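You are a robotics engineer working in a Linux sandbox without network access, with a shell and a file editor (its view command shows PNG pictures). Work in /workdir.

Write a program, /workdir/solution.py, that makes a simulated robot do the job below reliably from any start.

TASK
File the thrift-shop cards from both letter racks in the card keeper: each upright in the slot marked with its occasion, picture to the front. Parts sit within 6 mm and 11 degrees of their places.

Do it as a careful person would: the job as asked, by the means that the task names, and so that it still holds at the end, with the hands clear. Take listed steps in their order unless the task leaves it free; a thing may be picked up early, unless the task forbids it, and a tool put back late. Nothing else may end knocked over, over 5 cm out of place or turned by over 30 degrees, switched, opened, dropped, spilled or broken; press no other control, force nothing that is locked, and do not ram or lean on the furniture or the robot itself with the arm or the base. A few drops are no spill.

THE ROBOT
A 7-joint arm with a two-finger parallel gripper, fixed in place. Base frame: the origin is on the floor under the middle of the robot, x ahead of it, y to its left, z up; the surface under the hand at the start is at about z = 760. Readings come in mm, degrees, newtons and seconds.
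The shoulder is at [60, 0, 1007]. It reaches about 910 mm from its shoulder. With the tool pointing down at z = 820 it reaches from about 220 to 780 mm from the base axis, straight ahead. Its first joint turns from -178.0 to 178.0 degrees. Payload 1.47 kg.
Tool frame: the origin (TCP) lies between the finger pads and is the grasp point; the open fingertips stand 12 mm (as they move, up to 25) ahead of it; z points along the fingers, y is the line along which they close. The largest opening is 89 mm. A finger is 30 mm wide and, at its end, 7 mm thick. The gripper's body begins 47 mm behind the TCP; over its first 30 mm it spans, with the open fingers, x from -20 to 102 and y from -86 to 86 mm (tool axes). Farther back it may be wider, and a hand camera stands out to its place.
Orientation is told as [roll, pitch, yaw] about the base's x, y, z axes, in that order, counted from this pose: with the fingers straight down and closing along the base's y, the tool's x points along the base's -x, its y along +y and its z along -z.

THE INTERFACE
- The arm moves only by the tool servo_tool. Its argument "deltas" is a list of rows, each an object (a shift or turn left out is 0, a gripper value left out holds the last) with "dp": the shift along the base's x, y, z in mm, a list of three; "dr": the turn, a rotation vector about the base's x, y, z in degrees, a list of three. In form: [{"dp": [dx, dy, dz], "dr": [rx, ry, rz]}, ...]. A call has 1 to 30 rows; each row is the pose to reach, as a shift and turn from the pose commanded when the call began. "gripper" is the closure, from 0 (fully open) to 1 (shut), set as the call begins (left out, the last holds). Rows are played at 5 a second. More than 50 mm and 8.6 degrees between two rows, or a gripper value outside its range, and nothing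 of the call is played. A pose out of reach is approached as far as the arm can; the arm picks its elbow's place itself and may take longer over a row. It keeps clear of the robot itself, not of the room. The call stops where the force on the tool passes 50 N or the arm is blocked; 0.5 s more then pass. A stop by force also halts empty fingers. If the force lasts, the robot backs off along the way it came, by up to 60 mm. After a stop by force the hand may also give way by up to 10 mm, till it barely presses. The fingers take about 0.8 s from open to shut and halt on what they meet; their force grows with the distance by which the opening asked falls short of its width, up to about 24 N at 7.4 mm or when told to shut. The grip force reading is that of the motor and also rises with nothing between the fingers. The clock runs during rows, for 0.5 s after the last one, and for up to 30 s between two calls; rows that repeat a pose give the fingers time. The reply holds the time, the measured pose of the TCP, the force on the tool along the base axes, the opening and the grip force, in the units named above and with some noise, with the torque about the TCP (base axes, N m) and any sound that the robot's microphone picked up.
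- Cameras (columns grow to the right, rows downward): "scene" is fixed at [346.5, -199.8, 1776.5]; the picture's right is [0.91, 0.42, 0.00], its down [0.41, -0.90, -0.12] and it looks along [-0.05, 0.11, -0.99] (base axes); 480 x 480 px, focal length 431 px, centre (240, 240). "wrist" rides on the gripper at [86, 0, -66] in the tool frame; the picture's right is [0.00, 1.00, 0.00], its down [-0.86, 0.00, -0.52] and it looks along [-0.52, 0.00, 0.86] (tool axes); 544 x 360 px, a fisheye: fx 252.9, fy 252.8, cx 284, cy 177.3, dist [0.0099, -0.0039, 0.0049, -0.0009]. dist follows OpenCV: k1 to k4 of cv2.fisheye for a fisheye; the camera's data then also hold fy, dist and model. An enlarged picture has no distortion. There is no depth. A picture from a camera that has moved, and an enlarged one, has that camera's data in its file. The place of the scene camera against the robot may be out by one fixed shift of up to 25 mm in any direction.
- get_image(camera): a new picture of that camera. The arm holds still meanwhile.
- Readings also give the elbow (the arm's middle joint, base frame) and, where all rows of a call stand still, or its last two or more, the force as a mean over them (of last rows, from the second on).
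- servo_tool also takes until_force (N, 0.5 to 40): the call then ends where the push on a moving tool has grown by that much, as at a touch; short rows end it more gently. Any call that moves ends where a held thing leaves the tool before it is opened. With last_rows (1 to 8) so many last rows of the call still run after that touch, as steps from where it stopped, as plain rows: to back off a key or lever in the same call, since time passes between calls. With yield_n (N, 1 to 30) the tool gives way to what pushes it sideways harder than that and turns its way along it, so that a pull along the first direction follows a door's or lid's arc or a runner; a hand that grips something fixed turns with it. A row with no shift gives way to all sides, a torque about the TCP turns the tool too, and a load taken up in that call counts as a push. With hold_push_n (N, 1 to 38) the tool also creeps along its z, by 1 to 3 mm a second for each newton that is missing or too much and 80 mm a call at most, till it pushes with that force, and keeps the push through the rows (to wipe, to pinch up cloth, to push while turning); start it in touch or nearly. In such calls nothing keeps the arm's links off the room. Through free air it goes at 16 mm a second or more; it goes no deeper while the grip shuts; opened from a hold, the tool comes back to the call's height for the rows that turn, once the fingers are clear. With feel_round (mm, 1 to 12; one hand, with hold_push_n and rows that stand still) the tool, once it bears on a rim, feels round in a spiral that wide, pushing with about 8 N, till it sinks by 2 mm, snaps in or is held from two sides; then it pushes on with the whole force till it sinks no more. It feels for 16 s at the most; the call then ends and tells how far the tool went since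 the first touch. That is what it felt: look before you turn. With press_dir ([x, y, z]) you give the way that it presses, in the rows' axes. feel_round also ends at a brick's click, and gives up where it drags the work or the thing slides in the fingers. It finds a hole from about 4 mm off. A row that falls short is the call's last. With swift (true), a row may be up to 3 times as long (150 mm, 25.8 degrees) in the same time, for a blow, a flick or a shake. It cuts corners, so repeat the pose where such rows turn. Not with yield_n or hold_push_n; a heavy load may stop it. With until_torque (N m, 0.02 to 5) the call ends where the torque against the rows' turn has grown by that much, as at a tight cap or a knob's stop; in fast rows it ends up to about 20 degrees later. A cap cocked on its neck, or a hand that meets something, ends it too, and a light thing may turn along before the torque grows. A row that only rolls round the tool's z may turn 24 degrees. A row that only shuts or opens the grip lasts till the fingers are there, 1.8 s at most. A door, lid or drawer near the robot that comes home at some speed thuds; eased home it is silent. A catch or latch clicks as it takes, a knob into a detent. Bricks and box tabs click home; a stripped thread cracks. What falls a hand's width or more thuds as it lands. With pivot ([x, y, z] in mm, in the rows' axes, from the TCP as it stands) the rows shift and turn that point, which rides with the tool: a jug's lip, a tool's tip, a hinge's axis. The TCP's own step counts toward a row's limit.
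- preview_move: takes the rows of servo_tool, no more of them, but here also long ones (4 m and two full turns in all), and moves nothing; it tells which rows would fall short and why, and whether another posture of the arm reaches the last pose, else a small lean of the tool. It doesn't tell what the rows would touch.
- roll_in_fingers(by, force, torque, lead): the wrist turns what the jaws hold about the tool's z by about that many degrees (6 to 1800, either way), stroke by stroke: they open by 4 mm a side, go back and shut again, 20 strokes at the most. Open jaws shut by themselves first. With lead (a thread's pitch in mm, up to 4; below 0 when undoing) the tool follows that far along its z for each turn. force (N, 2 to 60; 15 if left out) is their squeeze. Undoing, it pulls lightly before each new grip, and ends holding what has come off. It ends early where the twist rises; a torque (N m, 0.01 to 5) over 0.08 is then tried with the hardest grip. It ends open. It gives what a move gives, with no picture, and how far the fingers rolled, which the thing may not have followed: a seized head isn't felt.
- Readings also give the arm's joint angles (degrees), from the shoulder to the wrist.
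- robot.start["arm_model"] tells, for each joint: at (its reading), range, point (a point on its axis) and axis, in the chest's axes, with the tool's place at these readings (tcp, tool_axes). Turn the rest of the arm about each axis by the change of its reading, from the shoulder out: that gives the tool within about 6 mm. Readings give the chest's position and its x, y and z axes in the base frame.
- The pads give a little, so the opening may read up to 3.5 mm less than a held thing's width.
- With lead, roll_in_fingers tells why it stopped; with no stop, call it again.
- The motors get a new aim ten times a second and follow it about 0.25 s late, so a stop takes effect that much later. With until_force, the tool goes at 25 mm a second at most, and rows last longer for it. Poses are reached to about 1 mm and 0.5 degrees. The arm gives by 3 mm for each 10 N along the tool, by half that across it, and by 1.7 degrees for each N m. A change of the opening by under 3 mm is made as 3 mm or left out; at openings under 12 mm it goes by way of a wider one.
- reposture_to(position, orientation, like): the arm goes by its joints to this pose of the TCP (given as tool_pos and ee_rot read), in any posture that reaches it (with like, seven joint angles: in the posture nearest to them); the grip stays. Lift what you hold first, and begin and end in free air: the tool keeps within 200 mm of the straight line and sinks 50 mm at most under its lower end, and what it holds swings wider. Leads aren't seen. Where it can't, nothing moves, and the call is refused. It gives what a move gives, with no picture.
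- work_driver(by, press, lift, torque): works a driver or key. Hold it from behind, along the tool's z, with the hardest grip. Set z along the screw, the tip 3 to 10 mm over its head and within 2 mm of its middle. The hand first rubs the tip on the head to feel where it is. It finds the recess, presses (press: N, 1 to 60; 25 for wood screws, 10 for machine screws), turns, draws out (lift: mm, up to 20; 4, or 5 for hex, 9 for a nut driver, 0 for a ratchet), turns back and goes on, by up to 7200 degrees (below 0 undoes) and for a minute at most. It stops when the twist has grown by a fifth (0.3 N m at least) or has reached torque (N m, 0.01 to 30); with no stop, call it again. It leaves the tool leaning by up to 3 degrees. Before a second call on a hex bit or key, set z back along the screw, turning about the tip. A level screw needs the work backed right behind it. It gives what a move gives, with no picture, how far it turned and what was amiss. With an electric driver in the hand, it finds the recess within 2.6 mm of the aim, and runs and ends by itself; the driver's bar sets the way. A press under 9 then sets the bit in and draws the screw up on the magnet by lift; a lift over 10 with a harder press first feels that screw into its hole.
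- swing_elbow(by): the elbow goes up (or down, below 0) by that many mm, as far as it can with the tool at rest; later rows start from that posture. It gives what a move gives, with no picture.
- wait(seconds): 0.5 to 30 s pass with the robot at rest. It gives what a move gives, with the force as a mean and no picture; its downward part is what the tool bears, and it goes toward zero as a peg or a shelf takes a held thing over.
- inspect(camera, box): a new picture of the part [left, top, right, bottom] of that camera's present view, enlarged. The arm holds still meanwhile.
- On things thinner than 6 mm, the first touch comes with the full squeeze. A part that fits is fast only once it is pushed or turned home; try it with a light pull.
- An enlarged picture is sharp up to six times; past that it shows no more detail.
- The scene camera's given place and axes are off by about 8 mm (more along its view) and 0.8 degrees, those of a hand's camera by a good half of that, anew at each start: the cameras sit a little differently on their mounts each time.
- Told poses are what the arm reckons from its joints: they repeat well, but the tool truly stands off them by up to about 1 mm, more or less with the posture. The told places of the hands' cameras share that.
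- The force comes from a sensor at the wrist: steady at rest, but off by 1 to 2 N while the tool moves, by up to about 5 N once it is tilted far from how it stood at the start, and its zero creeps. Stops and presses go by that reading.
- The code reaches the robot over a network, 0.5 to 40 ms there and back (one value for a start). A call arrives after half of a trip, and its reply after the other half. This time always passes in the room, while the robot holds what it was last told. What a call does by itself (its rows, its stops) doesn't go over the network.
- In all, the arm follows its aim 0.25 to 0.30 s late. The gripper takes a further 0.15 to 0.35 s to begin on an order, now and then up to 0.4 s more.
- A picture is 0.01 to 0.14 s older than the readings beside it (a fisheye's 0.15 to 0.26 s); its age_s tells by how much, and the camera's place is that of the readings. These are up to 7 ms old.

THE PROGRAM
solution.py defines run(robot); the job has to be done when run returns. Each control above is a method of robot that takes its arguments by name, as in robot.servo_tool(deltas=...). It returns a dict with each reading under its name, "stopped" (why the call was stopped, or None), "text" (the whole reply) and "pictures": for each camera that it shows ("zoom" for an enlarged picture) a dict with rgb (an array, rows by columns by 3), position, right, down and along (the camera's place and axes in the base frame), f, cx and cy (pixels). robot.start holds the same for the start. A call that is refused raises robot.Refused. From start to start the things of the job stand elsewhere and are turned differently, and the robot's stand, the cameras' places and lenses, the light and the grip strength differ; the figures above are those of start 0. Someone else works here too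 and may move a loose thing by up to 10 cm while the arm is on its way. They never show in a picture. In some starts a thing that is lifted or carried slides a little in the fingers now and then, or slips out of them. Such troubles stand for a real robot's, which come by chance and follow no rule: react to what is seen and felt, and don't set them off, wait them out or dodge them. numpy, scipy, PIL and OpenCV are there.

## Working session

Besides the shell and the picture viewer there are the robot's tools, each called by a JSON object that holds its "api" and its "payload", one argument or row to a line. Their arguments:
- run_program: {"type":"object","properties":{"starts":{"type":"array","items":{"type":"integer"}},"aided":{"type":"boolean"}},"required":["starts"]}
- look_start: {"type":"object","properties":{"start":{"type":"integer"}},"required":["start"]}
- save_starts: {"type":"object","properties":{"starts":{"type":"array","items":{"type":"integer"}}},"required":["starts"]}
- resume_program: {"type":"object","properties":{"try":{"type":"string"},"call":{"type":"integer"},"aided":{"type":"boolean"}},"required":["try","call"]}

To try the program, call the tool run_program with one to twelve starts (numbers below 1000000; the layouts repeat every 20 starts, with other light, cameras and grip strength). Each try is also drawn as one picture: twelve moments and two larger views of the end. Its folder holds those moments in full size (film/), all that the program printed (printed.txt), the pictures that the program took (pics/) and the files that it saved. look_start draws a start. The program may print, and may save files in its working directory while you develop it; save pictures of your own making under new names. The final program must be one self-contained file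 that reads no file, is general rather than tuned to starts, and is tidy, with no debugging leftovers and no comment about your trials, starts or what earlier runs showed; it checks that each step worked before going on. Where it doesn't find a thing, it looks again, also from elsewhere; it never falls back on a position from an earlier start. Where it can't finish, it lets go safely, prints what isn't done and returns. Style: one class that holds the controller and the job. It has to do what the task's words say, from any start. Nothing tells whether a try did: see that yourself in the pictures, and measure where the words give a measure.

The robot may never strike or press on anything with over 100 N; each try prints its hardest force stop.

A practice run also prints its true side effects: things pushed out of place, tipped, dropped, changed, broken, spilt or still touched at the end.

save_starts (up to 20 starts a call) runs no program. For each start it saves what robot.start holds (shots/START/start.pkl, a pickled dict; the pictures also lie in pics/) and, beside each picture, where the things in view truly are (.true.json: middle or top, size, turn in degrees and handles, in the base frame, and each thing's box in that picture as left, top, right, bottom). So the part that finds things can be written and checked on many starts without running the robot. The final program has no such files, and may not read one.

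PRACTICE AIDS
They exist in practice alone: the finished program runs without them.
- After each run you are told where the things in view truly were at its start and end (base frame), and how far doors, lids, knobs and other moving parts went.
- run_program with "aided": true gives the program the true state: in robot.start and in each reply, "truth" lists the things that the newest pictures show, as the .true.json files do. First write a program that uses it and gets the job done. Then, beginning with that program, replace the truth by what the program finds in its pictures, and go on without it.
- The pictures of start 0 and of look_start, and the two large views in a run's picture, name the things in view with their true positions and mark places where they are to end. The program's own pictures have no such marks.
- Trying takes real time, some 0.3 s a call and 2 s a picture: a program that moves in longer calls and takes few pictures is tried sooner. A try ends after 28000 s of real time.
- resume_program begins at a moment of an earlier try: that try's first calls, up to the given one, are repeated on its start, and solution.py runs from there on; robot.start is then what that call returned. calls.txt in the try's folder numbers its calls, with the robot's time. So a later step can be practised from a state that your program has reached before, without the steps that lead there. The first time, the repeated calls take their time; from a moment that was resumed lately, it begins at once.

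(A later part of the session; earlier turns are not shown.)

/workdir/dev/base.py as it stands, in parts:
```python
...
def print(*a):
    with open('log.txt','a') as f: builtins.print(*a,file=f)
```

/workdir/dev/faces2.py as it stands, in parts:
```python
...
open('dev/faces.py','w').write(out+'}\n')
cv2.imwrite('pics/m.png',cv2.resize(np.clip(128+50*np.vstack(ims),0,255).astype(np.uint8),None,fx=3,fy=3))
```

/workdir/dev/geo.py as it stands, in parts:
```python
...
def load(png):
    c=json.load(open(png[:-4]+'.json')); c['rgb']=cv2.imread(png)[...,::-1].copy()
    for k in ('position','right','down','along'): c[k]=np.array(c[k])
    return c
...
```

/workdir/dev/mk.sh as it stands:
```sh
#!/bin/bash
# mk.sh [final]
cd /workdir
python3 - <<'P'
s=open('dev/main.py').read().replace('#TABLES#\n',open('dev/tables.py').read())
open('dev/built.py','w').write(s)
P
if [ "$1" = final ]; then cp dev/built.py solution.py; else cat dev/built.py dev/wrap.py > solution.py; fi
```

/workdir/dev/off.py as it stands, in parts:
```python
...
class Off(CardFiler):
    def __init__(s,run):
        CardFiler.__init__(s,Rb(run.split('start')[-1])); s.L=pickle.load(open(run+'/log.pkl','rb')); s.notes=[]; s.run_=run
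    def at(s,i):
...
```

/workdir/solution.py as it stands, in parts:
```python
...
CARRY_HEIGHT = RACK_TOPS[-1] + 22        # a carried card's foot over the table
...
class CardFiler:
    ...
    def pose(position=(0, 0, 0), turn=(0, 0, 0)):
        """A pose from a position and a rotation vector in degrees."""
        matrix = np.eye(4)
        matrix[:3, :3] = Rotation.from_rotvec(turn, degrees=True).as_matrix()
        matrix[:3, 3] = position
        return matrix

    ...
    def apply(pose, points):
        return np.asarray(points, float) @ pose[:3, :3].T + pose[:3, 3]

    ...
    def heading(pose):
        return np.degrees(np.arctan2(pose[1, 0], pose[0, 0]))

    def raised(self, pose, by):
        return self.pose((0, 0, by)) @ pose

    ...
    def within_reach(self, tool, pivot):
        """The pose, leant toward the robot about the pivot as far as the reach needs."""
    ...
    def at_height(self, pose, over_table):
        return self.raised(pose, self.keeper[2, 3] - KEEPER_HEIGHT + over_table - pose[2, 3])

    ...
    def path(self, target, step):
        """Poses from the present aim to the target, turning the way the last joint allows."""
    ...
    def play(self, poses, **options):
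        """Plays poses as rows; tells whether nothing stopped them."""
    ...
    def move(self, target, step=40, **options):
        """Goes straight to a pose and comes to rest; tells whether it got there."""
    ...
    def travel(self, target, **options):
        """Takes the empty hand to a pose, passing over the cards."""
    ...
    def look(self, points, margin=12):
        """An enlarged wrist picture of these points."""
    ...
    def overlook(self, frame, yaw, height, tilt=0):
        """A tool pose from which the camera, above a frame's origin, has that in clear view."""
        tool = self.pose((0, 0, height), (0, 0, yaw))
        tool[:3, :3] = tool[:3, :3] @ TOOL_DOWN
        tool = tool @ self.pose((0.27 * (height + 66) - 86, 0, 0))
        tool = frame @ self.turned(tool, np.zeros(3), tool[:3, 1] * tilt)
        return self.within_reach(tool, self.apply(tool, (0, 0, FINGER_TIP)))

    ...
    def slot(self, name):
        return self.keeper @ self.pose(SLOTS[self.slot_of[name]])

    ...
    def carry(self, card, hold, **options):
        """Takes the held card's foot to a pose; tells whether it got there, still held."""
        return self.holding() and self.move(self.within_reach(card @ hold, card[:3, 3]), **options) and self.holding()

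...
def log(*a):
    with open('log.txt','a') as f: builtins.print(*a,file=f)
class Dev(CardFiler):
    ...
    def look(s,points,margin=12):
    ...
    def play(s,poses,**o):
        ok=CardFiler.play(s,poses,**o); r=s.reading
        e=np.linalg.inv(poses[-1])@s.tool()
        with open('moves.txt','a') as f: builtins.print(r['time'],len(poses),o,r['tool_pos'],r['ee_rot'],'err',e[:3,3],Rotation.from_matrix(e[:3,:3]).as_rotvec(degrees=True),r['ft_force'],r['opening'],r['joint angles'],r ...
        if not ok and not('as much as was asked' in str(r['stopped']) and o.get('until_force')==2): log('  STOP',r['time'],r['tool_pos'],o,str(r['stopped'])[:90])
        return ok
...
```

View /workdir/runs/010_start35/film.png

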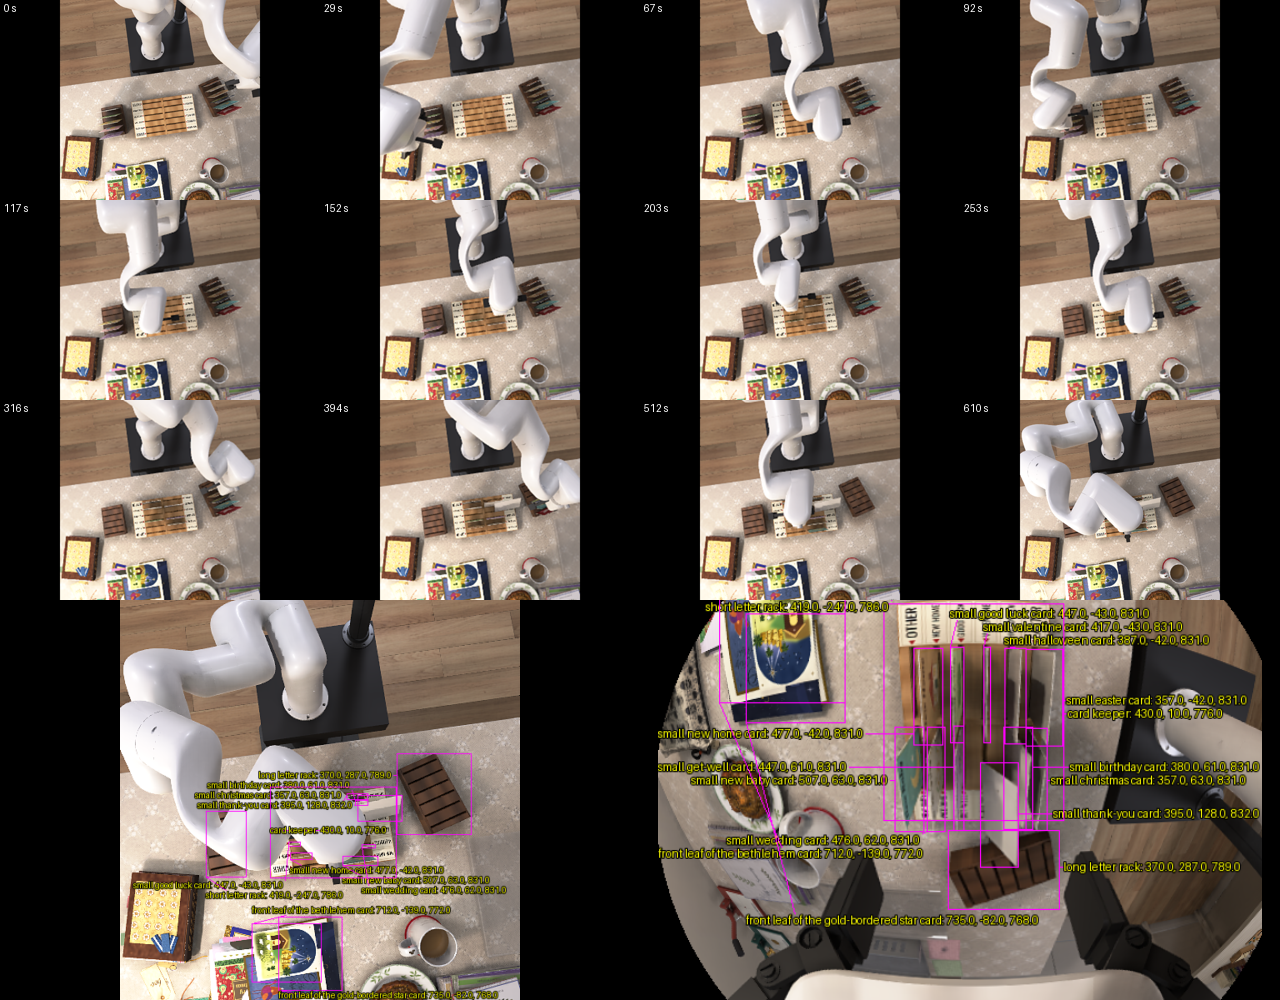

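```bash
cd /workdir; cat > dev/drop.py <<'E'

# ---- development: forced drops ----
import random
class Dropped(Exception): pass
class Drop(Dev):
    def insert(s,name,grip,side,seat):
        s.count=getattr(s,'count',0)+1
        if s.count not in s.plan: return Dev.insert(s,name,grip,side,seat)
        rnd=s.rnd
        now=s.aim@np.linalg.inv(grip)
        places=[s.at_height(now,CARRY_HEIGHT),s.at_height(s.keeper@s.pose((0,side*35,0)),CARRY_HEIGHT),s.at_height(s.slot(name),CARRY_HEIGHT),s.raised(s.slot(name),45)]
        leg=rnd.choices(range(4),[2,5,2,1])[0]
        for p in places[:leg]: s.carry(p,grip)
        p=places[leg]; rows=s.path(s.within_reach(p@grip,p[:3,3]),40)
        k=rnd.randrange(len(rows))
        if k>1: s.play(rows[:k-1])
        s.play(rows[max(k-1,0):]+[rows[-1]]*2,gripper=1-9/89)
        s.robot.wait(seconds=1.5)
        at=rows[k]@np.linalg.inv(grip)
        s.move(s.raised(s.aim,max(0,1060-s.aim[2,3])))
        s.cur=name
        for spot in (at,):
            lv=s.at_height(s.keeper@s.pose((*s.apply(np.linalg.inv(s.keeper),spot[:3,3])[:2],0)),70)
            for b,l in ((0,0),(-110,0),(110,0),(0,90),(0,-90),(-70,70),(-70,-70)):
                s.travel(s.overlook(lv@s.pose((b,l,0)),-90*side,260),gripper=0.0)
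                s.stray(lv)
        t=s.T[f'small {name} card']; K=s.keeper
        log('DROP',s.count,name,'leg',leg,k,len(rows),'at',s.apply(np.linalg.inv(K),at[:3,3]).round(),'end',s.apply(np.linalg.inv(K),t['centre']).round(),'tilt',t['tilt'],t['foot_top_z'],'yaw',round((t['yaw']+90-s.heading(K)+180)%360-180),'time',s.reading['time'])
        pickle.dump(dict(err=s.mount_error,keeper=s.keeper,slot_of=s.slot_of,filed=s.filed,name=name,at=at,side=side,T=dict(s.T),time=s.reading['time']),open(f'state{s.count}.pkl','wb'))
        raise Dropped
    def stray(s,lv):
        return s.look(s.apply(lv,[(a,b,0) for a in(-150,150) for b in(-150,150)]),margin=0)
def run(robot):
    d=Drop(robot); d.rnd=random.Random(int(np.asarray(robot.start['pictures']['scene']['rgb']).sum()))
    d.plan=[d.rnd.randint(1,11)]
    try: d.run()
    except Dropped: pass
    except Exception: log(traceback.format_exc()); raise
    finally: pickle.dump(d.pics,open('log.pkl','wb')); log('done',len(d.filed))
E
bash dev/mk.sh; cat dev/drop.py >> solution.py; python3 -c "
import json;print(json.load(open('shots/0/pics/000_scene.true.json'))[:3])" 2>/dev/null || ls shots/0 shots/0/pics
```

```text
shots/0:
pics
start.pkl

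shots/0/pics:
000_scene.json
000_scene.png
000_scene.true.json
000_wrist.json
000_wrist.png
000_wrist.true.json
```

{"api": "run_program", "payload": {
  "starts": [40,41,42,43,44,45,46,47,48,49,50,51],
  "aided": true
}}

```text
start 40: the program ran to its end; ended at 246 s after 155 calls; force stops 0; side effects: none; picture: runs/011_start40/film.png
truly, at the start (base frame, mm): small halloween card middle [396.0, 145.0, 829.0], turned -98.0 degrees; small thank-you card middle [426.0, 141.0, 835.0], turned -98.0 degrees; small new home card middle [456.0, 136.0, 841.0], turned -98.0 degrees; small christmas card middle [485.0, 132.0, 847.0], turned -98.0 degrees; small new baby card middle [515.0, 128.0, 853.0], turned -98.0 degrees; small valentine card middle [545.0, 124.0, 859.0], turned -98.0 degrees; small wedding card middle [367.0, -406.0, 829.0], turned -81.0 degrees; small good luck card middle [397.0, -401.0, 835.0], turned -81.0 degrees; small birthday card middle [426.0, -397.0, 841.0], turned -81.0 degrees; small easter card middle [456.0, -392.0, 847.0], turned -81.0 degrees; small get-well card middle [486.0, -388.0, 853.0], turned -81.0 degrees; card keeper middle [480.0, -140.0, 776.0], turned -90.0 degrees; long letter rack middle [465.0, 135.0, 789.0], turned -98.0 degrees; short letter rack middle [421.0, -398.0, 786.0], turned -81.0 degrees; white coffee mug middle [772.0, 45.0, 820.0], turned -83.0 degrees; front leaf of the bethlehem card middle [762.0, -289.0, 772.0], turned to -0.0 degrees (shut 0.0, open 180.0)
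truly, at the end (base frame, mm): small halloween card middle [436.0, -192.0, 831.0], turned -90.0 degrees; small thank-you card middle [467.0, -87.0, 831.0], turned -90.0 degrees; small new home card middle [526.0, -192.0, 831.0], turned -90.0 degrees; small christmas card middle [407.0, -87.0, 831.0], turned -90.0 degrees; small new baby card middle [550.0, -89.0, 831.0], turned -90.0 degrees; small valentine card middle [545.0, 124.0, 859.0], turned -98.0 degrees; small wedding card middle [367.0, -406.0, 829.0], turned -81.0 degrees; small good luck card middle [397.0, -401.0, 835.0], turned -81.0 degrees; small birthday card middle [426.0, -397.0, 841.0], turned -81.0 degrees; small easter card middle [456.0, -392.0, 847.0], turned -81.0 degrees; small get-well card middle [486.0, -388.0, 853.0], turned -81.0 degrees; card keeper middle [480.0, -140.0, 776.0], turned -90.0 degrees; short letter rack middle [421.0, -398.0, 786.0], turned -81.0 degrees; long letter rack middle [465.0, 135.0, 789.0], turned -98.0 degrees; front leaf of the bethlehem card middle [762.0, -289.0, 772.0], turned to -0.0 degrees (shut 0.0, open 180.0); bethlehem card middle [762.0, -289.0, 771.0], turned 1.0 degrees
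truly, parts that move: front leaf of the bethlehem card turns from 0 (shut) to 180 (open) degrees: -0 at the start, -0 to -0 on the way, -0 at the end; front leaf of the gold-bordered star card turns from 0 (shut) to 180 (open) degrees: -0 at the start, -0 to -0 on the way, -0 at the end; front leaf of the navy silent night card turns from 0 (shut) to 180 (open) degrees: -0 at the start, -0 to -0 on the way, -0 at the end

start 41: the program ran to its end; ended at 155 s after 98 calls; force stops 0; side effects: none; picture: runs/011_start41/film.png
truly, at the start (base frame, mm): small halloween card middle [377.0, 229.0, 829.0], turned -96.0 degrees; small thank-you card middle [407.0, 225.0, 835.0], turned -96.0 degrees; small new home card middle [437.0, 222.0, 841.0], turned -96.0 degrees; small christmas card middle [467.0, 218.0, 847.0], turned -96.0 degrees; small new baby card middle [497.0, 215.0, 853.0], turned -96.0 degrees; small valentine card middle [527.0, 212.0, 859.0], turned -96.0 degrees; small wedding card middle [387.0, -303.0, 829.0], turned -88.0 degrees; small good luck card middle [417.0, -302.0, 835.0], turned -88.0 degrees; small birthday card middle [447.0, -301.0, 841.0], turned -88.0 degrees; small easter card middle [477.0, -300.0, 847.0], turned -88.0 degrees; small get-well card middle [507.0, -299.0, 853.0], turned -88.0 degrees; card keeper middle [480.0, -40.0, 776.0], turned -90.0 degrees; short letter rack middle [441.0, -301.0, 786.0], turned -88.0 degrees
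truly, at the end (base frame, mm): small halloween card middle [436.0, -93.0, 831.0], turned -90.0 degrees; small thank-you card middle [466.0, 14.0, 831.0], turned -90.0 degrees; small new home card middle [517.0, 106.0, 792.0], turned -95.0 degrees; small christmas card middle [467.0, 218.0, 847.0], turned -97.0 degrees; small new baby card middle [497.0, 215.0, 853.0], turned -97.0 degrees; small valentine card middle [526.0, 212.0, 859.0], turned -97.0 degrees; small wedding card middle [387.0, -303.0, 829.0], turned -88.0 degrees; small good luck card middle [417.0, -302.0, 835.0], turned -88.0 degrees; small birthday card middle [447.0, -301.0, 841.0], turned -88.0 degrees; small easter card middle [477.0, -300.0, 847.0], turned -88.0 degrees; small get-well card middle [507.0, -299.0, 853.0], turned -88.0 degrees; card keeper middle [480.0, -40.0, 776.0], turned -90.0 degrees; long letter rack middle [446.0, 221.0, 789.0], turned -97.0 degrees; short letter rack middle [441.0, -301.0, 786.0], turned -88.0 degrees
truly, parts that move: front leaf of the gold-bordered star card turns from 0 (shut) to 180 (open) degrees: -0 at the start, -0 to -0 on the way, -0 at the end; front leaf of the bethlehem card turns from 0 (shut) to 180 (open) degrees: -0 at the start, -0 to -0 on the way, -0 at the end; front leaf of the navy silent night card turns from 0 (shut) to 180 (open) degrees: -0 at the start, -0 to -0 on the way, -0 at the end

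start 42: the program ran to its end; ended at 153 s after 97 calls; force stops 0; side effects: none; picture: runs/011_start42/film.png
truly, at the start (base frame, mm): small halloween card middle [201.0, 593.0, 829.0], turned -56.0 degrees; small thank-you card middle [226.0, 610.0, 835.0], turned -56.0 degrees; small new home card middle [251.0, 627.0, 841.0], turned -56.0 degrees; small christmas card middle [276.0, 644.0, 847.0], turned -56.0 degrees; small new baby card middle [301.0, 660.0, 853.0], turned -56.0 degrees; small valentine card middle [326.0, 677.0, 859.0], turned -56.0 degrees; small wedding card middle [548.0, 179.0, 829.0], turned -35.0 degrees; small good luck card middle [565.0, 204.0, 835.0], turned -35.0 degrees; small birthday card middle [583.0, 228.0, 841.0], turned -35.0 degrees; small easter card middle [600.0, 253.0, 847.0], turned -35.0 degrees; small get-well card middle [617.0, 277.0, 853.0], turned -35.0 degrees; short letter rack middle [579.0, 224.0, 786.0], turned -35.0 degrees
truly, at the end (base frame, mm): small halloween card middle [201.0, 593.0, 829.0], turned -56.0 degrees; small thank-you card middle [226.0, 610.0, 835.0], turned -56.0 degrees; small new home card middle [251.0, 627.0, 841.0], turned -56.0 degrees; small christmas card middle [276.0, 644.0, 847.0], turned -56.0 degrees; small new baby card middle [301.0, 660.0, 853.0], turned -56.0 degrees; small valentine card middle [326.0, 677.0, 859.0], turned -56.0 degrees; small wedding card middle [433.0, 523.0, 831.0], turned -45.0 degrees; small good luck card middle [486.0, 428.0, 831.0], turned -45.0 degrees; small birthday card middle [575.0, 216.0, 841.0], turned -35.0 degrees; small easter card middle [600.0, 253.0, 847.0], turned -35.0 degrees; small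 get-well card middle [617.0, 277.0, 853.0], turned -35.0 degrees; short letter rack middle [579.0, 223.0, 786.0], turned -35.0 degrees; journal cover middle [861.0, 246.0, 799.0], turned to -0.0 degrees (shut 0.0, open 192.0); brown junk journal middle [870.0, 245.0, 779.0], turned -57.0 degrees
truly, parts that move: front leaf of the bethlehem card turns from 0 (shut) to 180 (open) degrees: -0 at the start, -0 to -0 on the way, -0 at the end; front leaf of the gold-bordered star card turns from 0 (shut) to 180 (open) degrees: -0 at the start, -0 to -0 on the way, -0 at the end; journal cover turns from 0 (shut) to 192 (open) degrees: -0 at the start, -0 to -0 on the way, -0 at the end; front leaf of the blue best-wishes card turns from 0 (shut) to 180 (open) degrees: -0 at the start, -0 to -0 on the way, -0 at the end; front leaf of the navy silent night card turns from 0 (shut) to 180 (open) degrees: -0 at the start, -0 to -0 on the way, -0 at the end; third journal page turns from 0 (shut) to 178 (open) degrees: -0 at the start, -0 to -0 on the way, -0 at the end

start 43: the program ran to its end; ended at 152 s after 97 calls; force stops 0; side effects: none; picture: runs/011_start43/film.png
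truly, at the start (base frame, mm): small halloween card middle [353.0, 269.0, 829.0], turned -77.0 degrees; small thank-you card middle [383.0, 276.0, 835.0], turned -77.0 degrees; small new home card middle [412.0, 283.0, 841.0], turned -77.0 degrees; small christmas card middle [441.0, 290.0, 847.0], turned -77.0 degrees; small new baby card middle [470.0, 296.0, 853.0], turned -77.0 degrees; small valentine card middle [500.0, 303.0, 859.0], turned -77.0 degrees; small wedding card middle [355.0, -256.0, 829.0], turned -97.0 degrees; small good luck card middle [385.0, -260.0, 835.0], turned -97.0 degrees; small birthday card middle [415.0, -263.0, 841.0], turned -97.0 degrees; small easter card middle [444.0, -267.0, 847.0], turned -97.0 degrees; small get-well card middle [474.0, -271.0, 853.0], turned -97.0 degrees; short letter rack middle [409.0, -263.0, 786.0], turned -97.0 degrees; card keeper middle [480.0, 10.0, 776.0], turned -90.0 degrees; journal cover middle [632.0, -435.0, 799.0], turned to -0.0 degrees (shut 0.0, open 192.0); brown junk journal middle [638.0, -442.0, 779.0], turned -102.0 degrees; front leaf of the bethlehem card middle [762.0, -139.0, 772.0], turned to -0.0 degrees (shut 0.0, open 180.0)
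truly, at the end (base frame, mm): small halloween card middle [353.0, 269.0, 829.0], turned -77.0 degrees; small thank-you card middle [383.0, 276.0, 835.0], turned -77.0 degrees; small new home card middle [412.0, 283.0, 841.0], turned -77.0 degrees; small christmas card middle [441.0, 290.0, 847.0], turned -77.0 degrees; small new baby card middle [470.0, 296.0, 853.0], turned -77.0 degrees; small valentine card middle [500.0, 303.0, 859.0], turned -77.0 degrees; small wedding card middle [527.0, 62.0, 831.0], turned -90.0 degrees; small good luck card middle [497.0, -42.0, 831.0], turned -90.0 degrees; small birthday card middle [368.0, 56.0, 785.0], turned -93.0 degrees; small easter card middle [444.0, -267.0, 847.0], turned -97.0 degrees; small get-well card middle [474.0, -271.0, 853.0], turned -97.0 degrees; card keeper middle [480.0, 10.0, 776.0], turned -90.0 degrees; short letter rack middle [409.0, -263.0, 786.0], turned -97.0 degrees; long letter rack middle [421.0, 285.0, 789.0], turned -77.0 degrees
truly, parts that move: journal cover turns from 0 (shut) to 192 (open) degrees: -0 at the start, -0 to -0 on the way, -0 at the end; front leaf of the bethlehem card turns from 0 (shut) to 180 (open) degrees: -0 at the start, -0 to -0 on the way, -0 at the end; front leaf of the gold-bordered star card turns from 0 (shut) to 180 (open) degrees: -0 at the start, -0 to -0 on the way, -0 at the end; front leaf of the navy silent night card turns from 0 (shut) to 180 (open) degrees: -0 at the start, -0 to -0 on the way, -0 at the end; front leaf of the blue best-wishes card turns from 0 (shut) to 180 (open) degrees: -0 at the start, -0 to -0 on the way, -0 at the end

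start 44: the program ran to its end; ended at 198 s after 124 calls; force stops 0; side effects: none; picture: runs/011_start44/film.png
truly, at the start (base frame, mm): small halloween card middle [356.0, 308.0, 829.0], turned -87.0 degrees; small thank-you card middle [386.0, 309.0, 835.0], turned -87.0 degrees; small new home card middle [416.0, 311.0, 841.0], turned -87.0 degrees; small christmas card middle [446.0, 312.0, 847.0], turned -87.0 degrees; small new baby card middle [476.0, 314.0, 853.0], turned -87.0 degrees; small valentine card middle [506.0, 315.0, 859.0], turned -87.0 degrees; small wedding card middle [376.0, -209.0, 829.0], turned -85.0 degrees; small good luck card middle [406.0, -206.0, 835.0], turned -85.0 degrees; small birthday card middle [436.0, -203.0, 841.0], turned -85.0 degrees; small easter card middle [466.0, -201.0, 847.0], turned -85.0 degrees; small get-well card middle [496.0, -198.0, 853.0], turned -85.0 degrees; long letter rack middle [425.0, 311.0, 789.0], turned -87.0 degrees; card keeper middle [480.0, 60.0, 776.0], turned -90.0 degrees; white coffee mug middle [772.0, 245.0, 820.0], turned -83.0 degrees
truly, at the end (base frame, mm): small halloween card middle [356.0, 308.0, 829.0], turned -87.0 degrees; small thank-you card middle [386.0, 309.0, 835.0], turned -87.0 degrees; small new home card middle [416.0, 311.0, 841.0], turned -87.0 degrees; small christmas card middle [446.0, 312.0, 847.0], turned -87.0 degrees; small new baby card middle [476.0, 314.0, 853.0], turned -87.0 degrees; small valentine card middle [506.0, 315.0, 859.0], turned -87.0 degrees; small wedding card middle [521.0, 113.0, 831.0], turned -90.0 degrees; small good luck card middle [496.0, 8.0, 831.0], turned -90.0 degrees; small birthday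 card middle [430.0, 114.0, 831.0], turned -90.0 degrees; small easter card middle [447.0, 88.0, 850.0], turned -93.0 degrees; small get-well card middle [495.0, -197.0, 853.0], turned -84.0 degrees; card keeper middle [480.0, 60.0, 776.0], turned -90.0 degrees; short letter rack middle [429.0, -204.0, 786.0], turned -84.0 degrees; long letter rack middle [425.0, 311.0, 789.0], turned -87.0 degrees
truly, parts that move: front leaf of the bethlehem card turns from 0 (shut) to 180 (open) degrees: -0 at the start, -0 to -0 on the way, -0 at the end; front leaf of the gold-bordered star card turns from 0 (shut) to 180 (open) degrees: -0 at the start, -0 to -0 on the way, -0 at the end; front leaf of the navy silent night card turns from 0 (shut) to 180 (open) degrees: -0 at the start, -0 to -0 on the way, -0 at the end; journal cover turns from 0 (shut) to 192 (open) degrees: -0 at the start, -0 to -0 on the way, -0 at the end; front leaf of the blue best-wishes card turns from 0 (shut) to 180 (open) degrees: -0 at the start, -0 to -0 on the way, -0 at the end

start 45: the program ran to its end; ended at 324 s after 202 calls; force stops 0; side effects: none; picture: runs/011_start45/film.png
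truly, at the start (base frame, mm): small halloween card middle [355.0, 212.0, 829.0], turned -94.0 degrees; small thank-you card middle [385.0, 210.0, 835.0], turned -94.0 degrees; small new home card middle [415.0, 209.0, 841.0], turned -94.0 degrees; small christmas card middle [445.0, 207.0, 847.0], turned -94.0 degrees; small new baby card middle [475.0, 205.0, 853.0], turned -94.0 degrees; small valentine card middle [505.0, 203.0, 859.0], turned -94.0 degrees; small wedding card middle [354.0, -302.0, 829.0], turned -94.0 degrees; small good luck card middle [383.0, -304.0, 835.0], turned -94.0 degrees; small birthday card middle [413.0, -306.0, 841.0], turned -94.0 degrees; small easter card middle [443.0, -308.0, 847.0], turned -94.0 degrees; small get-well card middle [473.0, -310.0, 853.0], turned -94.0 degrees; long letter rack middle [424.0, 208.0, 789.0], turned -94.0 degrees; clear plastic bag middle [651.0, 416.0, 762.0]
truly, at the end (base frame, mm): small halloween card middle [380.0, -93.0, 831.0], turned -90.0 degrees; small thank-you card middle [417.0, 12.0, 831.0], turned -90.0 degrees; small new home card middle [470.0, -93.0, 831.0], turned -90.0 degrees; small christmas card middle [357.0, 12.0, 831.0], turned -90.0 degrees; small new baby card middle [506.0, 12.0, 831.0], turned -90.0 degrees; small valentine card middle [417.0, -93.0, 831.0], turned -90.0 degrees; small wedding card middle [396.0, -157.0, 832.0], turned 0.0 degrees; small good luck card middle [383.0, -304.0, 835.0], turned -94.0 degrees; small birthday card middle [413.0, -306.0, 841.0], turned -94.0 degrees; small easter card middle [443.0, -308.0, 847.0], turned -94.0 degrees; small get-well card middle [473.0, -310.0, 853.0], turned -94.0 degrees; card keeper middle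 [430.0, -40.0, 776.0], turned -90.0 degrees; short letter rack middle [408.0, -306.0, 786.0], turned -94.0 degrees
truly, parts that move: front leaf of the bethlehem card turns from 0 (shut) to 180 (open) degrees: -0 at the start, -0 to -0 on the way, -0 at the end; front leaf of the gold-bordered star card turns from 0 (shut) to 180 (open) degrees: -0 at the start, -0 to -0 on the way, -0 at the end; front leaf of the navy silent night card turns from 0 (shut) to 180 (open) degrees: -0 at the start, -0 to -0 on the way, -0 at the end; journal cover turns from 0 (shut) to 192 (open) degrees: -0 at the start, -0 to -0 on the way, -0 at the end; front leaf of the blue best-wishes card turns from 0 (shut) to 180 (open) degrees: -0 at the start, -0 to -0 on the way, -0 at the end

start 46: the program ran to its end; ended at 243 s after 151 calls; force stops 0; side effects: none; picture: runs/011_start46/film.png
truly, at the start (base frame, mm): small halloween card middle [406.0, 187.0, 829.0], turned -98.0 degrees; small thank-you card middle [436.0, 182.0, 835.0], turned -98.0 degrees; small new home card middle [466.0, 178.0, 841.0], turned -98.0 degrees; small christmas card middle [495.0, 174.0, 847.0], turned -98.0 degrees; small new baby card middle [525.0, 170.0, 853.0], turned -98.0 degrees; small valentine card middle [555.0, 165.0, 859.0], turned -98.0 degrees; small wedding card middle [371.0, -364.0, 829.0], turned -90.0 degrees; small good luck card middle [401.0, -364.0, 835.0], turned -90.0 degrees; small birthday card middle [431.0, -364.0, 841.0], turned -90.0 degrees; small easter card middle [461.0, -364.0, 847.0], turned -90.0 degrees; small get-well card middle [491.0, -363.0, 853.0], turned -90.0 degrees; short letter rack middle [425.0, -364.0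, 786.0], turned -90.0 degrees; card keeper middle [480.0, -90.0, 776.0], turned -90.0 degrees; front leaf of the bethlehem card middle [762.0, -239.0, 772.0], turned to -0.0 degrees (shut 0.0, open 180.0)
truly, at the end (base frame, mm): small halloween card middle [436.0, -143.0, 831.0], turned -90.0 degrees; small thank-you card middle [467.0, -37.0, 831.0], turned -90.0 degrees; small new home card middle [527.0, -143.0, 831.0], turned -90.0 degrees; small christmas card middle [406.0, -38.0, 831.0], turned -90.0 degrees; small new baby card middle [619.0, -40.0, 778.0], turned -90.0 degrees; small valentine card middle [555.0, 165.0, 859.0], turned -98.0 degrees; small wedding card middle [371.0, -364.0, 829.0], turned -90.0 degrees; small good luck card middle [401.0, -364.0, 835.0], turned -90.0 degrees; small birthday card middle [431.0, -364.0, 841.0], turned -90.0 degrees; small easter card middle [461.0, -364.0, 847.0], turned -90.0 degrees; small get-well card middle [491.0, -363.0, 853.0], turned -90.0 degrees; card keeper middle [480.0, -90.0, 776.0], turned -90.0 degrees; short letter rack middle [425.0, -364.0, 786.0], turned -90.0 degrees; long letter rack middle [475.0, 177.0, 789.0], turned -98.0 degrees; front leaf of the bethlehem card middle [762.0, -239.0, 772.0], turned to -0.0 degrees (shut 0.0, open 180.0); bethlehem card middle [762.0, -239.0, 771.0], turned 1.0 degrees
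truly, parts that move: front leaf of the bethlehem card turns from 0 (shut) to 180 (open) degrees: -0 at the start, -0 to -0 on the way, -0 at the end; front leaf of the gold-bordered star card turns from 0 (shut) to 180 (open) degrees: -0 at the start, -0 to -0 on the way, -0 at the end; front leaf of the navy silent night card turns from 0 (shut) to 180 (open) degrees: -0 at the start, -0 to -0 on the way, -0 at the end

start 47: the program ran to its end; ended at 240 s after 147 calls; force stops 0; side effects: none; picture: runs/011_start47/film.png
truly, at the start (base frame, mm): small halloween card middle [89.0, 482.0, 829.0], turned -45.0 degrees; small thank-you card middle [110.0, 504.0, 835.0], turned -45.0 degrees; small new home card middle [132.0, 525.0, 841.0], turned -45.0 degrees; small christmas card middle [153.0, 546.0, 847.0], turned -45.0 degrees; small new baby card middle [174.0, 568.0, 853.0], turned -45.0 degrees; small valentine card middle [195.0, 589.0, 859.0], turned -45.0 degrees; small wedding card middle [485.0, 135.0, 829.0], turned -45.0 degrees; small good luck card middle [507.0, 156.0, 835.0], turned -45.0 degrees; small birthday card middle [528.0, 177.0, 841.0], turned -45.0 degrees; small easter card middle [549.0, 198.0, 847.0], turned -45.0 degrees; small get-well card middle [570.0, 219.0, 853.0], turned -45.0 degrees; short letter rack middle [524.0, 173.0, 786.0], turned -45.0 degrees; card keeper middle [368.0, 382.0, 776.0], turned -45.0 degrees
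truly, at the end (base frame, mm): small halloween card middle [89.0, 482.0, 829.0], turned -45.0 degrees; small thank-you card middle [110.0, 504.0, 835.0], turned -45.0 degrees; small new home card middle [132.0, 525.0, 841.0], turned -45.0 degrees; small christmas card middle [153.0, 546.0, 847.0], turned -45.0 degrees; small new baby card middle [174.0, 568.0, 853.0], turned -45.0 degrees; small valentine card middle [195.0, 589.0, 859.0], turned -45.0 degrees; small wedding card middle [363.0, 452.0, 831.0], turned -45.0 degrees; small good luck card middle [416.0, 356.0, 831.0], turned -45.0 degrees; small birthday card middle [300.0, 388.0, 831.0], turned -45.0 degrees; small easter card middle [352.0, 294.0, 831.0], turned -45.0 degrees; small get-well card middle [517.0, 166.0, 799.0], turned -45.0 degrees; short letter rack middle [524.0, 173.0, 786.0], turned -45.0 degrees; journal cover middle [790.0, 175.0, 799.0], turned to -0.0 degrees (shut 0.0, open 192.0); brown junk journal middle [799.0, 175.0, 779.0], turned -57.0 degrees
truly, parts that move: front leaf of the bethlehem card turns from 0 (shut) to 180 (open) degrees: -0 at the start, -0 to -0 on the way, -0 at the end; front leaf of the gold-bordered star card turns from 0 (shut) to 180 (open) degrees: -0 at the start, -0 to -0 on the way, -0 at the end; front leaf of the navy silent night card turns from 0 (shut) to 180 (open) degrees: -0 at the start, -0 to -0 on the way, -0 at the end; journal cover turns from 0 (shut) to 192 (open) degrees: -0 at the start, -0 to -0 on the way, -0 at the end; front leaf of the blue best-wishes card turns from 0 (shut) to 180 (open) degrees: -0 at the start, -0 to -0 on the way, -0 at the end

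start 48: the program ran to its end; ended at 412 s after 253 calls; force stops 0; side effects: none; picture: runs/011_start48/film.png
truly, at the start (base frame, mm): small halloween card middle [361.0, 280.0, 829.0], turned -100.0 degrees; small thank-you card middle [390.0, 275.0, 835.0], turned -100.0 degrees; small new home card middle [420.0, 270.0, 841.0], turned -100.0 degrees; small christmas card middle [449.0, 265.0, 847.0], turned -100.0 degrees; small new baby card middle [479.0, 259.0, 853.0], turned -100.0 degrees; small valentine card middle [508.0, 254.0, 859.0], turned -100.0 degrees; small wedding card middle [399.0, -259.0, 829.0], turned -88.0 degrees; small good luck card middle [429.0, -258.0, 835.0], turned -88.0 degrees; small birthday card middle [459.0, -257.0, 841.0], turned -88.0 degrees; small easter card middle [489.0, -256.0, 847.0], turned -88.0 degrees; small get-well card middle [519.0, -255.0, 853.0], turned -88.0 degrees; card keeper middle [480.0, 10.0, 776.0], turned -90.0 degrees; long letter rack middle [429.0, 268.0, 789.0], turned -100.0 degrees
truly, at the end (base frame, mm): small halloween card middle [436.0, -43.0, 831.0], turned -90.0 degrees; small thank-you card middle [468.0, 62.0, 831.0], turned -90.0 degrees; small new home card middle [417.0, 269.0, 841.0], turned -99.0 degrees; small christmas card middle [449.0, 265.0, 847.0], turned -100.0 degrees; small new baby card middle [479.0, 260.0, 853.0], turned -100.0 degrees; small valentine card middle [508.0, 254.0, 859.0], turned -100.0 degrees; small wedding card middle [526.0, 62.0, 831.0], turned -90.0 degrees; small good luck card middle [497.0, -43.0, 831.0], turned -90.0 degrees; small birthday card middle [436.0, 61.0, 831.0], turned -90.0 degrees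; small easter card middle [406.0, -44.0, 831.0], turned -90.0 degrees; small get-well card middle [492.0, 61.0, 831.0], turned -90.0 degrees; long letter rack middle [429.0, 268.0, 789.0], turned -100.0 degrees; card keeper middle [480.0, 10.0, 776.0], turned -90.0 degrees
truly, parts that move: front leaf of the bethlehem card turns from 0 (shut) to 180 (open) degrees: -0 at the start, -0 to -0 on the way, -0 at the end; front leaf of the gold-bordered star card turns from 0 (shut) to 180 (open) degrees: -0 at the start, -0 to -0 on the way, -0 at the end; front leaf of the navy silent night card turns from 0 (shut) to 180 (open) degrees: -0 at the start, -0 to -0 on the way, -0 at the end; journal cover turns from 0 (shut) to 192 (open) degrees: -0 at the start, -0 to -0 on the way, -0 at the end; front leaf of the blue best-wishes card turns from 0 (shut) to 180 (open) degrees: -0 at the start, -0 to -0 on the way, -0 at the end

start 49: the program ran to its end; ended at 196 s after 123 calls; force stops 0; side effects: none; picture: runs/011_start49/film.png
truly, at the start (base frame, mm): small halloween card middle [368.0, 314.0, 829.0], turned -62.0 degrees; small thank-you card middle [394.0, 328.0, 835.0], turned -62.0 degrees; small new home card middle [421.0, 342.0, 841.0], turned -62.0 degrees; small christmas card middle [447.0, 357.0, 847.0], turned -62.0 degrees; small new baby card middle [474.0, 371.0, 853.0], turned -62.0 degrees; small valentine card middle [500.0, 385.0, 859.0], turned -62.0 degrees; small wedding card middle [363.0, -207.0, 829.0], turned -82.0 degrees; small good luck card middle [393.0, -203.0, 835.0], turned -82.0 degrees; small birthday card middle [423.0, -199.0, 841.0], turned -82.0 degrees; small easter card middle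 [452.0, -195.0, 847.0], turned -82.0 degrees; small get-well card middle [482.0, -191.0, 853.0], turned -82.0 degrees; long letter rack middle [429.0, 347.0, 789.0], turned -62.0 degrees; card keeper middle [480.0, 60.0, 776.0], turned -90.0 degrees
truly, at the end (base frame, mm): small halloween card middle [368.0, 314.0, 829.0], turned -62.0 degrees; small thank-you card middle [394.0, 328.0, 835.0], turned -62.0 degrees; small new home card middle [421.0, 342.0, 841.0], turned -62.0 degrees; small christmas card middle [447.0, 357.0, 847.0], turned -62.0 degrees; small new baby card middle [474.0, 371.0, 853.0], turned -62.0 degrees; small valentine card middle [500.0, 385.0, 859.0], turned -62.0 degrees; small wedding card middle [526.0, 112.0, 831.0], turned -90.0 degrees; small good luck card middle [500.0, 8.0, 831.0], turned -90.0 degrees; small birthday card middle [436.0, 113.0, 831.0], turned -90.0 degrees; small easter card middle [493.0, 54.0, 854.0], turned -93.0 degrees; small get-well card middle [481.0, -191.0, 853.0], turned -82.0 degrees; card keeper middle [480.0, 60.0, 776.0], turned -90.0 degrees; short letter rack middle [416.0, -200.0, 786.0], turned -82.0 degrees
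truly, parts that move: front leaf of the gold-bordered star card turns from 0 (shut) to 180 (open) degrees: -0 at the start, -0 to -0 on the way, -0 at the end; front leaf of the bethlehem card turns from 0 (shut) to 180 (open) degrees: -0 at the start, -0 to -0 on the way, -0 at the end; front leaf of the navy silent night card turns from 0 (shut) to 180 (open) degrees: -0 at the start, -0 to -0 on the way, -0 at the end; journal cover turns from 0 (shut) to 192 (open) degrees: -0 at the start, -0 to -0 on the way, -0 at the end; front leaf of the blue best-wishes card turns from 0 (shut) to 180 (open) degrees: -0 at the start, -0 to -0 on the way, -0 at the end; third journal page turns from 0 (shut) to 178 (open) degrees: -0 at the start, -0 to -0 on the way, -0 at the end

start 50: the program ran to its end; ended at 384 s after 232 calls; force stops 0; side effects: none; picture: runs/011_start50/film.png
truly, at the start (base frame, mm): small halloween card middle [155.0, 576.0, 829.0], turned -39.0 degrees; small thank-you card middle [173.0, 599.0, 835.0], turned -39.0 degrees; small new home card middle [192.0, 623.0, 841.0], turned -39.0 degrees; small christmas card middle [211.0, 646.0, 847.0], turned -39.0 degrees; small new baby card middle [230.0, 669.0, 853.0], turned -39.0 degrees; small valentine card middle [248.0, 693.0, 859.0], turned -39.0 degrees; small wedding card middle [543.0, 185.0, 829.0], turned -43.0 degrees; small good luck card middle [564.0, 207.0, 835.0], turned -43.0 degrees; small birthday card middle [584.0, 229.0, 841.0], turned -43.0 degrees; small easter card middle [604.0, 251.0, 847.0], turned -43.0 degrees; small get-well card middle [625.0, 273.0, 853.0], turned -43.0 degrees; short letter rack middle [580.0, 225.0,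 786.0], turned -43.0 degrees; card keeper middle [438.0, 453.0, 776.0], turned -45.0 degrees
truly, at the end (base frame, mm): small halloween card middle [445.0, 385.0, 831.0], turned -45.0 degrees; small thank-you card middle [393.0, 480.0, 831.0], turned -45.0 degrees; small new home card middle [144.0, 563.0, 789.0], turned -38.0 degrees; small christmas card middle [211.0, 646.0, 847.0], turned -39.0 degrees; small new baby card middle [230.0, 669.0, 853.0], turned -39.0 degrees; small valentine card middle [248.0, 693.0, 859.0], turned -39.0 degrees; small wedding card middle [434.0, 524.0, 831.0], turned -45.0 degrees; small good luck card middle [488.0, 427.0, 831.0], turned -45.0 degrees; small birthday card middle [371.0, 459.0, 831.0], turned -45.0 degrees; small easter card middle [423.0, 364.0, 831.0], turned -45.0 degrees; small get-well card middle [413.0, 502.0, 831.0], turned -45.0 degrees; long letter rack middle [198.0, 630.0, 789.0], turned -39.0 degrees; card keeper middle [438.0, 453.0, 776.0], turned -45.0 degrees
truly, parts that move: front leaf of the bethlehem card turns from 0 (shut) to 180 (open) degrees: -0 at the start, -0 to -0 on the way, -0 at the end; front leaf of the gold-bordered star card turns from 0 (shut) to 180 (open) degrees: -0 at the start, -0 to -0 on the way, -0 at the end; front leaf of the navy silent night card turns from 0 (shut) to 180 (open) degrees: -0 at the start, -0 to -0 on the way, -0 at the end; journal cover turns from 0 (shut) to 192 (open) degrees: -0 at the start, -0 to -0 on the way, -0 at the end; front leaf of the blue best-wishes card turns from 0 (shut) to 180 (open) degrees: -0 at the start, -0 to -0 on the way, -0 at the end

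start 51: the program ran to its end; ended at 357 s after 219 calls; force stops 0; side effects: none; picture: runs/011_start51/film.png
truly, at the start (base frame, mm): small halloween card middle [127.0, 472.0, 829.0], turned -65.0 degrees; small thank-you card middle [154.0, 485.0, 835.0], turned -65.0 degrees; small new home card middle [181.0, 498.0, 841.0], turned -65.0 degrees; small christmas card middle [208.0, 510.0, 847.0], turned -65.0 degrees; small new baby card middle [235.0, 523.0, 853.0], turned -65.0 degrees; small valentine card middle [262.0, 536.0, 859.0], turned -65.0 degrees; small wedding card middle [513.0, 62.0, 829.0], turned -45.0 degrees; small good luck card middle [535.0, 83.0, 835.0], turned -45.0 degrees; small birthday card middle [556.0, 104.0, 841.0], turned -45.0 degrees; small easter card middle [577.0, 126.0, 847.0], turned -45.0 degrees; small get-well card middle [598.0, 147.0, 853.0], turned -45.0 degrees; long letter rack middle [189.0, 502.0, 789.0], turned -65.0 degrees; card keeper middle [403.0, 347.0, 776.0], turned -45.0 degrees
truly, at the end (base frame, mm): small halloween card middle [409.0, 280.0, 831.0], turned -45.0 degrees; small thank-you card middle [359.0, 377.0, 831.0], turned -45.0 degrees; small new home card middle [441.0, 309.0, 836.0], turned -123.0 degrees; small christmas card middle [208.0, 510.0, 847.0], turned -65.0 degrees; small new baby card middle [235.0, 523.0, 853.0], turned -65.0 degrees; small valentine card middle [262.0, 536.0, 859.0], turned -65.0 degrees; small wedding card middle [398.0, 417.0, 831.0], turned -45.0 degrees; small good luck card middle [454.0, 324.0, 831.0], turned -45.0 degrees; small birthday card middle [550.0, 99.0, 841.0], turned -44.0 degrees; small easter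 card middle [388.0, 258.0, 831.0], turned -45.0 degrees; small get-well card middle [378.0, 396.0, 831.0], turned -45.0 degrees; card keeper middle [403.0, 347.0, 776.0], turned -45.0 degrees; short letter rack middle [552.0, 100.0, 786.0], turned -45.0 degrees
truly, parts that move: front leaf of the gold-bordered star card turns from 0 (shut) to 180 (open) degrees: -0 at the start, -0 to -0 on the way, -0 at the end; front leaf of the bethlehem card turns from 0 (shut) to 180 (open) degrees: -0 at the start, -0 to -0 on the way, -0 at the end; front leaf of the navy silent night card turns from 0 (shut) to 180 (open) degrees: -0 at the start, -0 to -0 on the way, -0 at the end; journal cover turns from 0 (shut) to 192 (open) degrees: -0 at the start, -0 to -0 on the way, -0 at the end; front leaf of the blue best-wishes card turns from 0 (shut) to 180 (open) degrees: -0 at the start, -0 to -0 on the way, -0 at the end
```

```bash
cd /workdir
grep -h DROP runs/011*/log.txt; python3 - <<'E'
import pickle,glob,cv2,numpy as np
ims=[]
for r in sorted(glob.glob('runs/011*')):
    L=[x for x in pickle.load(open(r+'/log.pkl','rb')) if x[0].startswith('stray')]
    i=L[1][1]['pictures']['zoom']['rgb'][...,::-1].copy(); print(i.shape, L[1][1]['pictures']['zoom']['f'],end=' ')
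    i=cv2.resize(i,(480,400)); cv2.putText(i,r[-2:]+L[0][0],(5,15),0,0.5,(0,255,0),1); ims.append(i)
cv2.imwrite('pics/m.png',np.vstack([np.hstack(ims[k:k+4]) for k in (0,4,8)]))
E
```

```text
DROP 5 new baby leg 3 2 4 at [75. 52. 52.] end [69. 51. 37.] tilt 6 [768.0, 894.0] yaw 0 time 245.7
DROP 3 new home leg 1 3 8 at [-25. 114. 150.] end [ 37. 145.  -2.] tilt 90 [792.0, 793.0] yaw -5 time 155.3
DROP 3 birthday leg 0 3 4 at [ -63. -263.  150.] end [ -71. -263.   47.] tilt 9 [778.0, 904.0] yaw 10 time 152.7
DROP 3 birthday leg 2 0 2 at [-22.  44. 150.] end [-113.   46.   -8.] tilt 112 [760.0, 809.0] yaw -3 time 152.1
DROP 4 easter leg 2 0 3 at [-25.   6. 150.] end [-32.  27.  56.] tilt 20 [781.0, 919.0] yaw -3 time 197.5
DROP 7 wedding leg 1 6 8 at [-10.  -2. 150.] end [ -34. -116.   38.] tilt 90 [792.0, 873.0] yaw 90 time 323.5
DROP 5 new baby leg 2 2 3 at [ 75.  52. 150.] end [139.  49. -15.] tilt 106 [760.0, 797.0] yaw 0 time 242.8
DROP 5 get-well leg 0 2 3 at [  24. -258.  151.] end [ -46. -259.    6.] tilt 100 [788.0, 810.0] yaw 0 time 240.4
DROP 8 new home leg 0 3 4 at [-63. 262. 151.] end [-59. 260.  48.] tilt 4 [778.0, 905.0] yaw -9 time 411.9
DROP 4 easter leg 1 6 8 at [ -4.  -1. 151.] end [13. -6. 61.] tilt 18 [793.0, 914.0] yaw -3 time 195.5
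DROP 8 new home leg 0 3 4 at [-60. 294. 150.] end [-131.  287.   -5.] tilt 97 [780.0, 797.0] yaw 7 time 383.8
DROP 8 new home leg 1 6 8 at [ -7.   3. 150.] end [ -1. -53.  42.] tilt 90 [792.0, 880.0] yaw -78 time 357.5
(544, 544, 3) 425.1 (544, 544, 3) 423.6 (544, 544, 3) 438.1 (544, 544, 3) 425.1 (544, 544, 3) 423.6 (544, 544, 3) 426.8 (544, 544, 3) 430.1 (544, 544, 3) 440.7 (544, 544, 3) 433.3 (544, 544, 3) 425.1 (544, 544, 3) 431.6 (544, 544, 3) 418.6 
```

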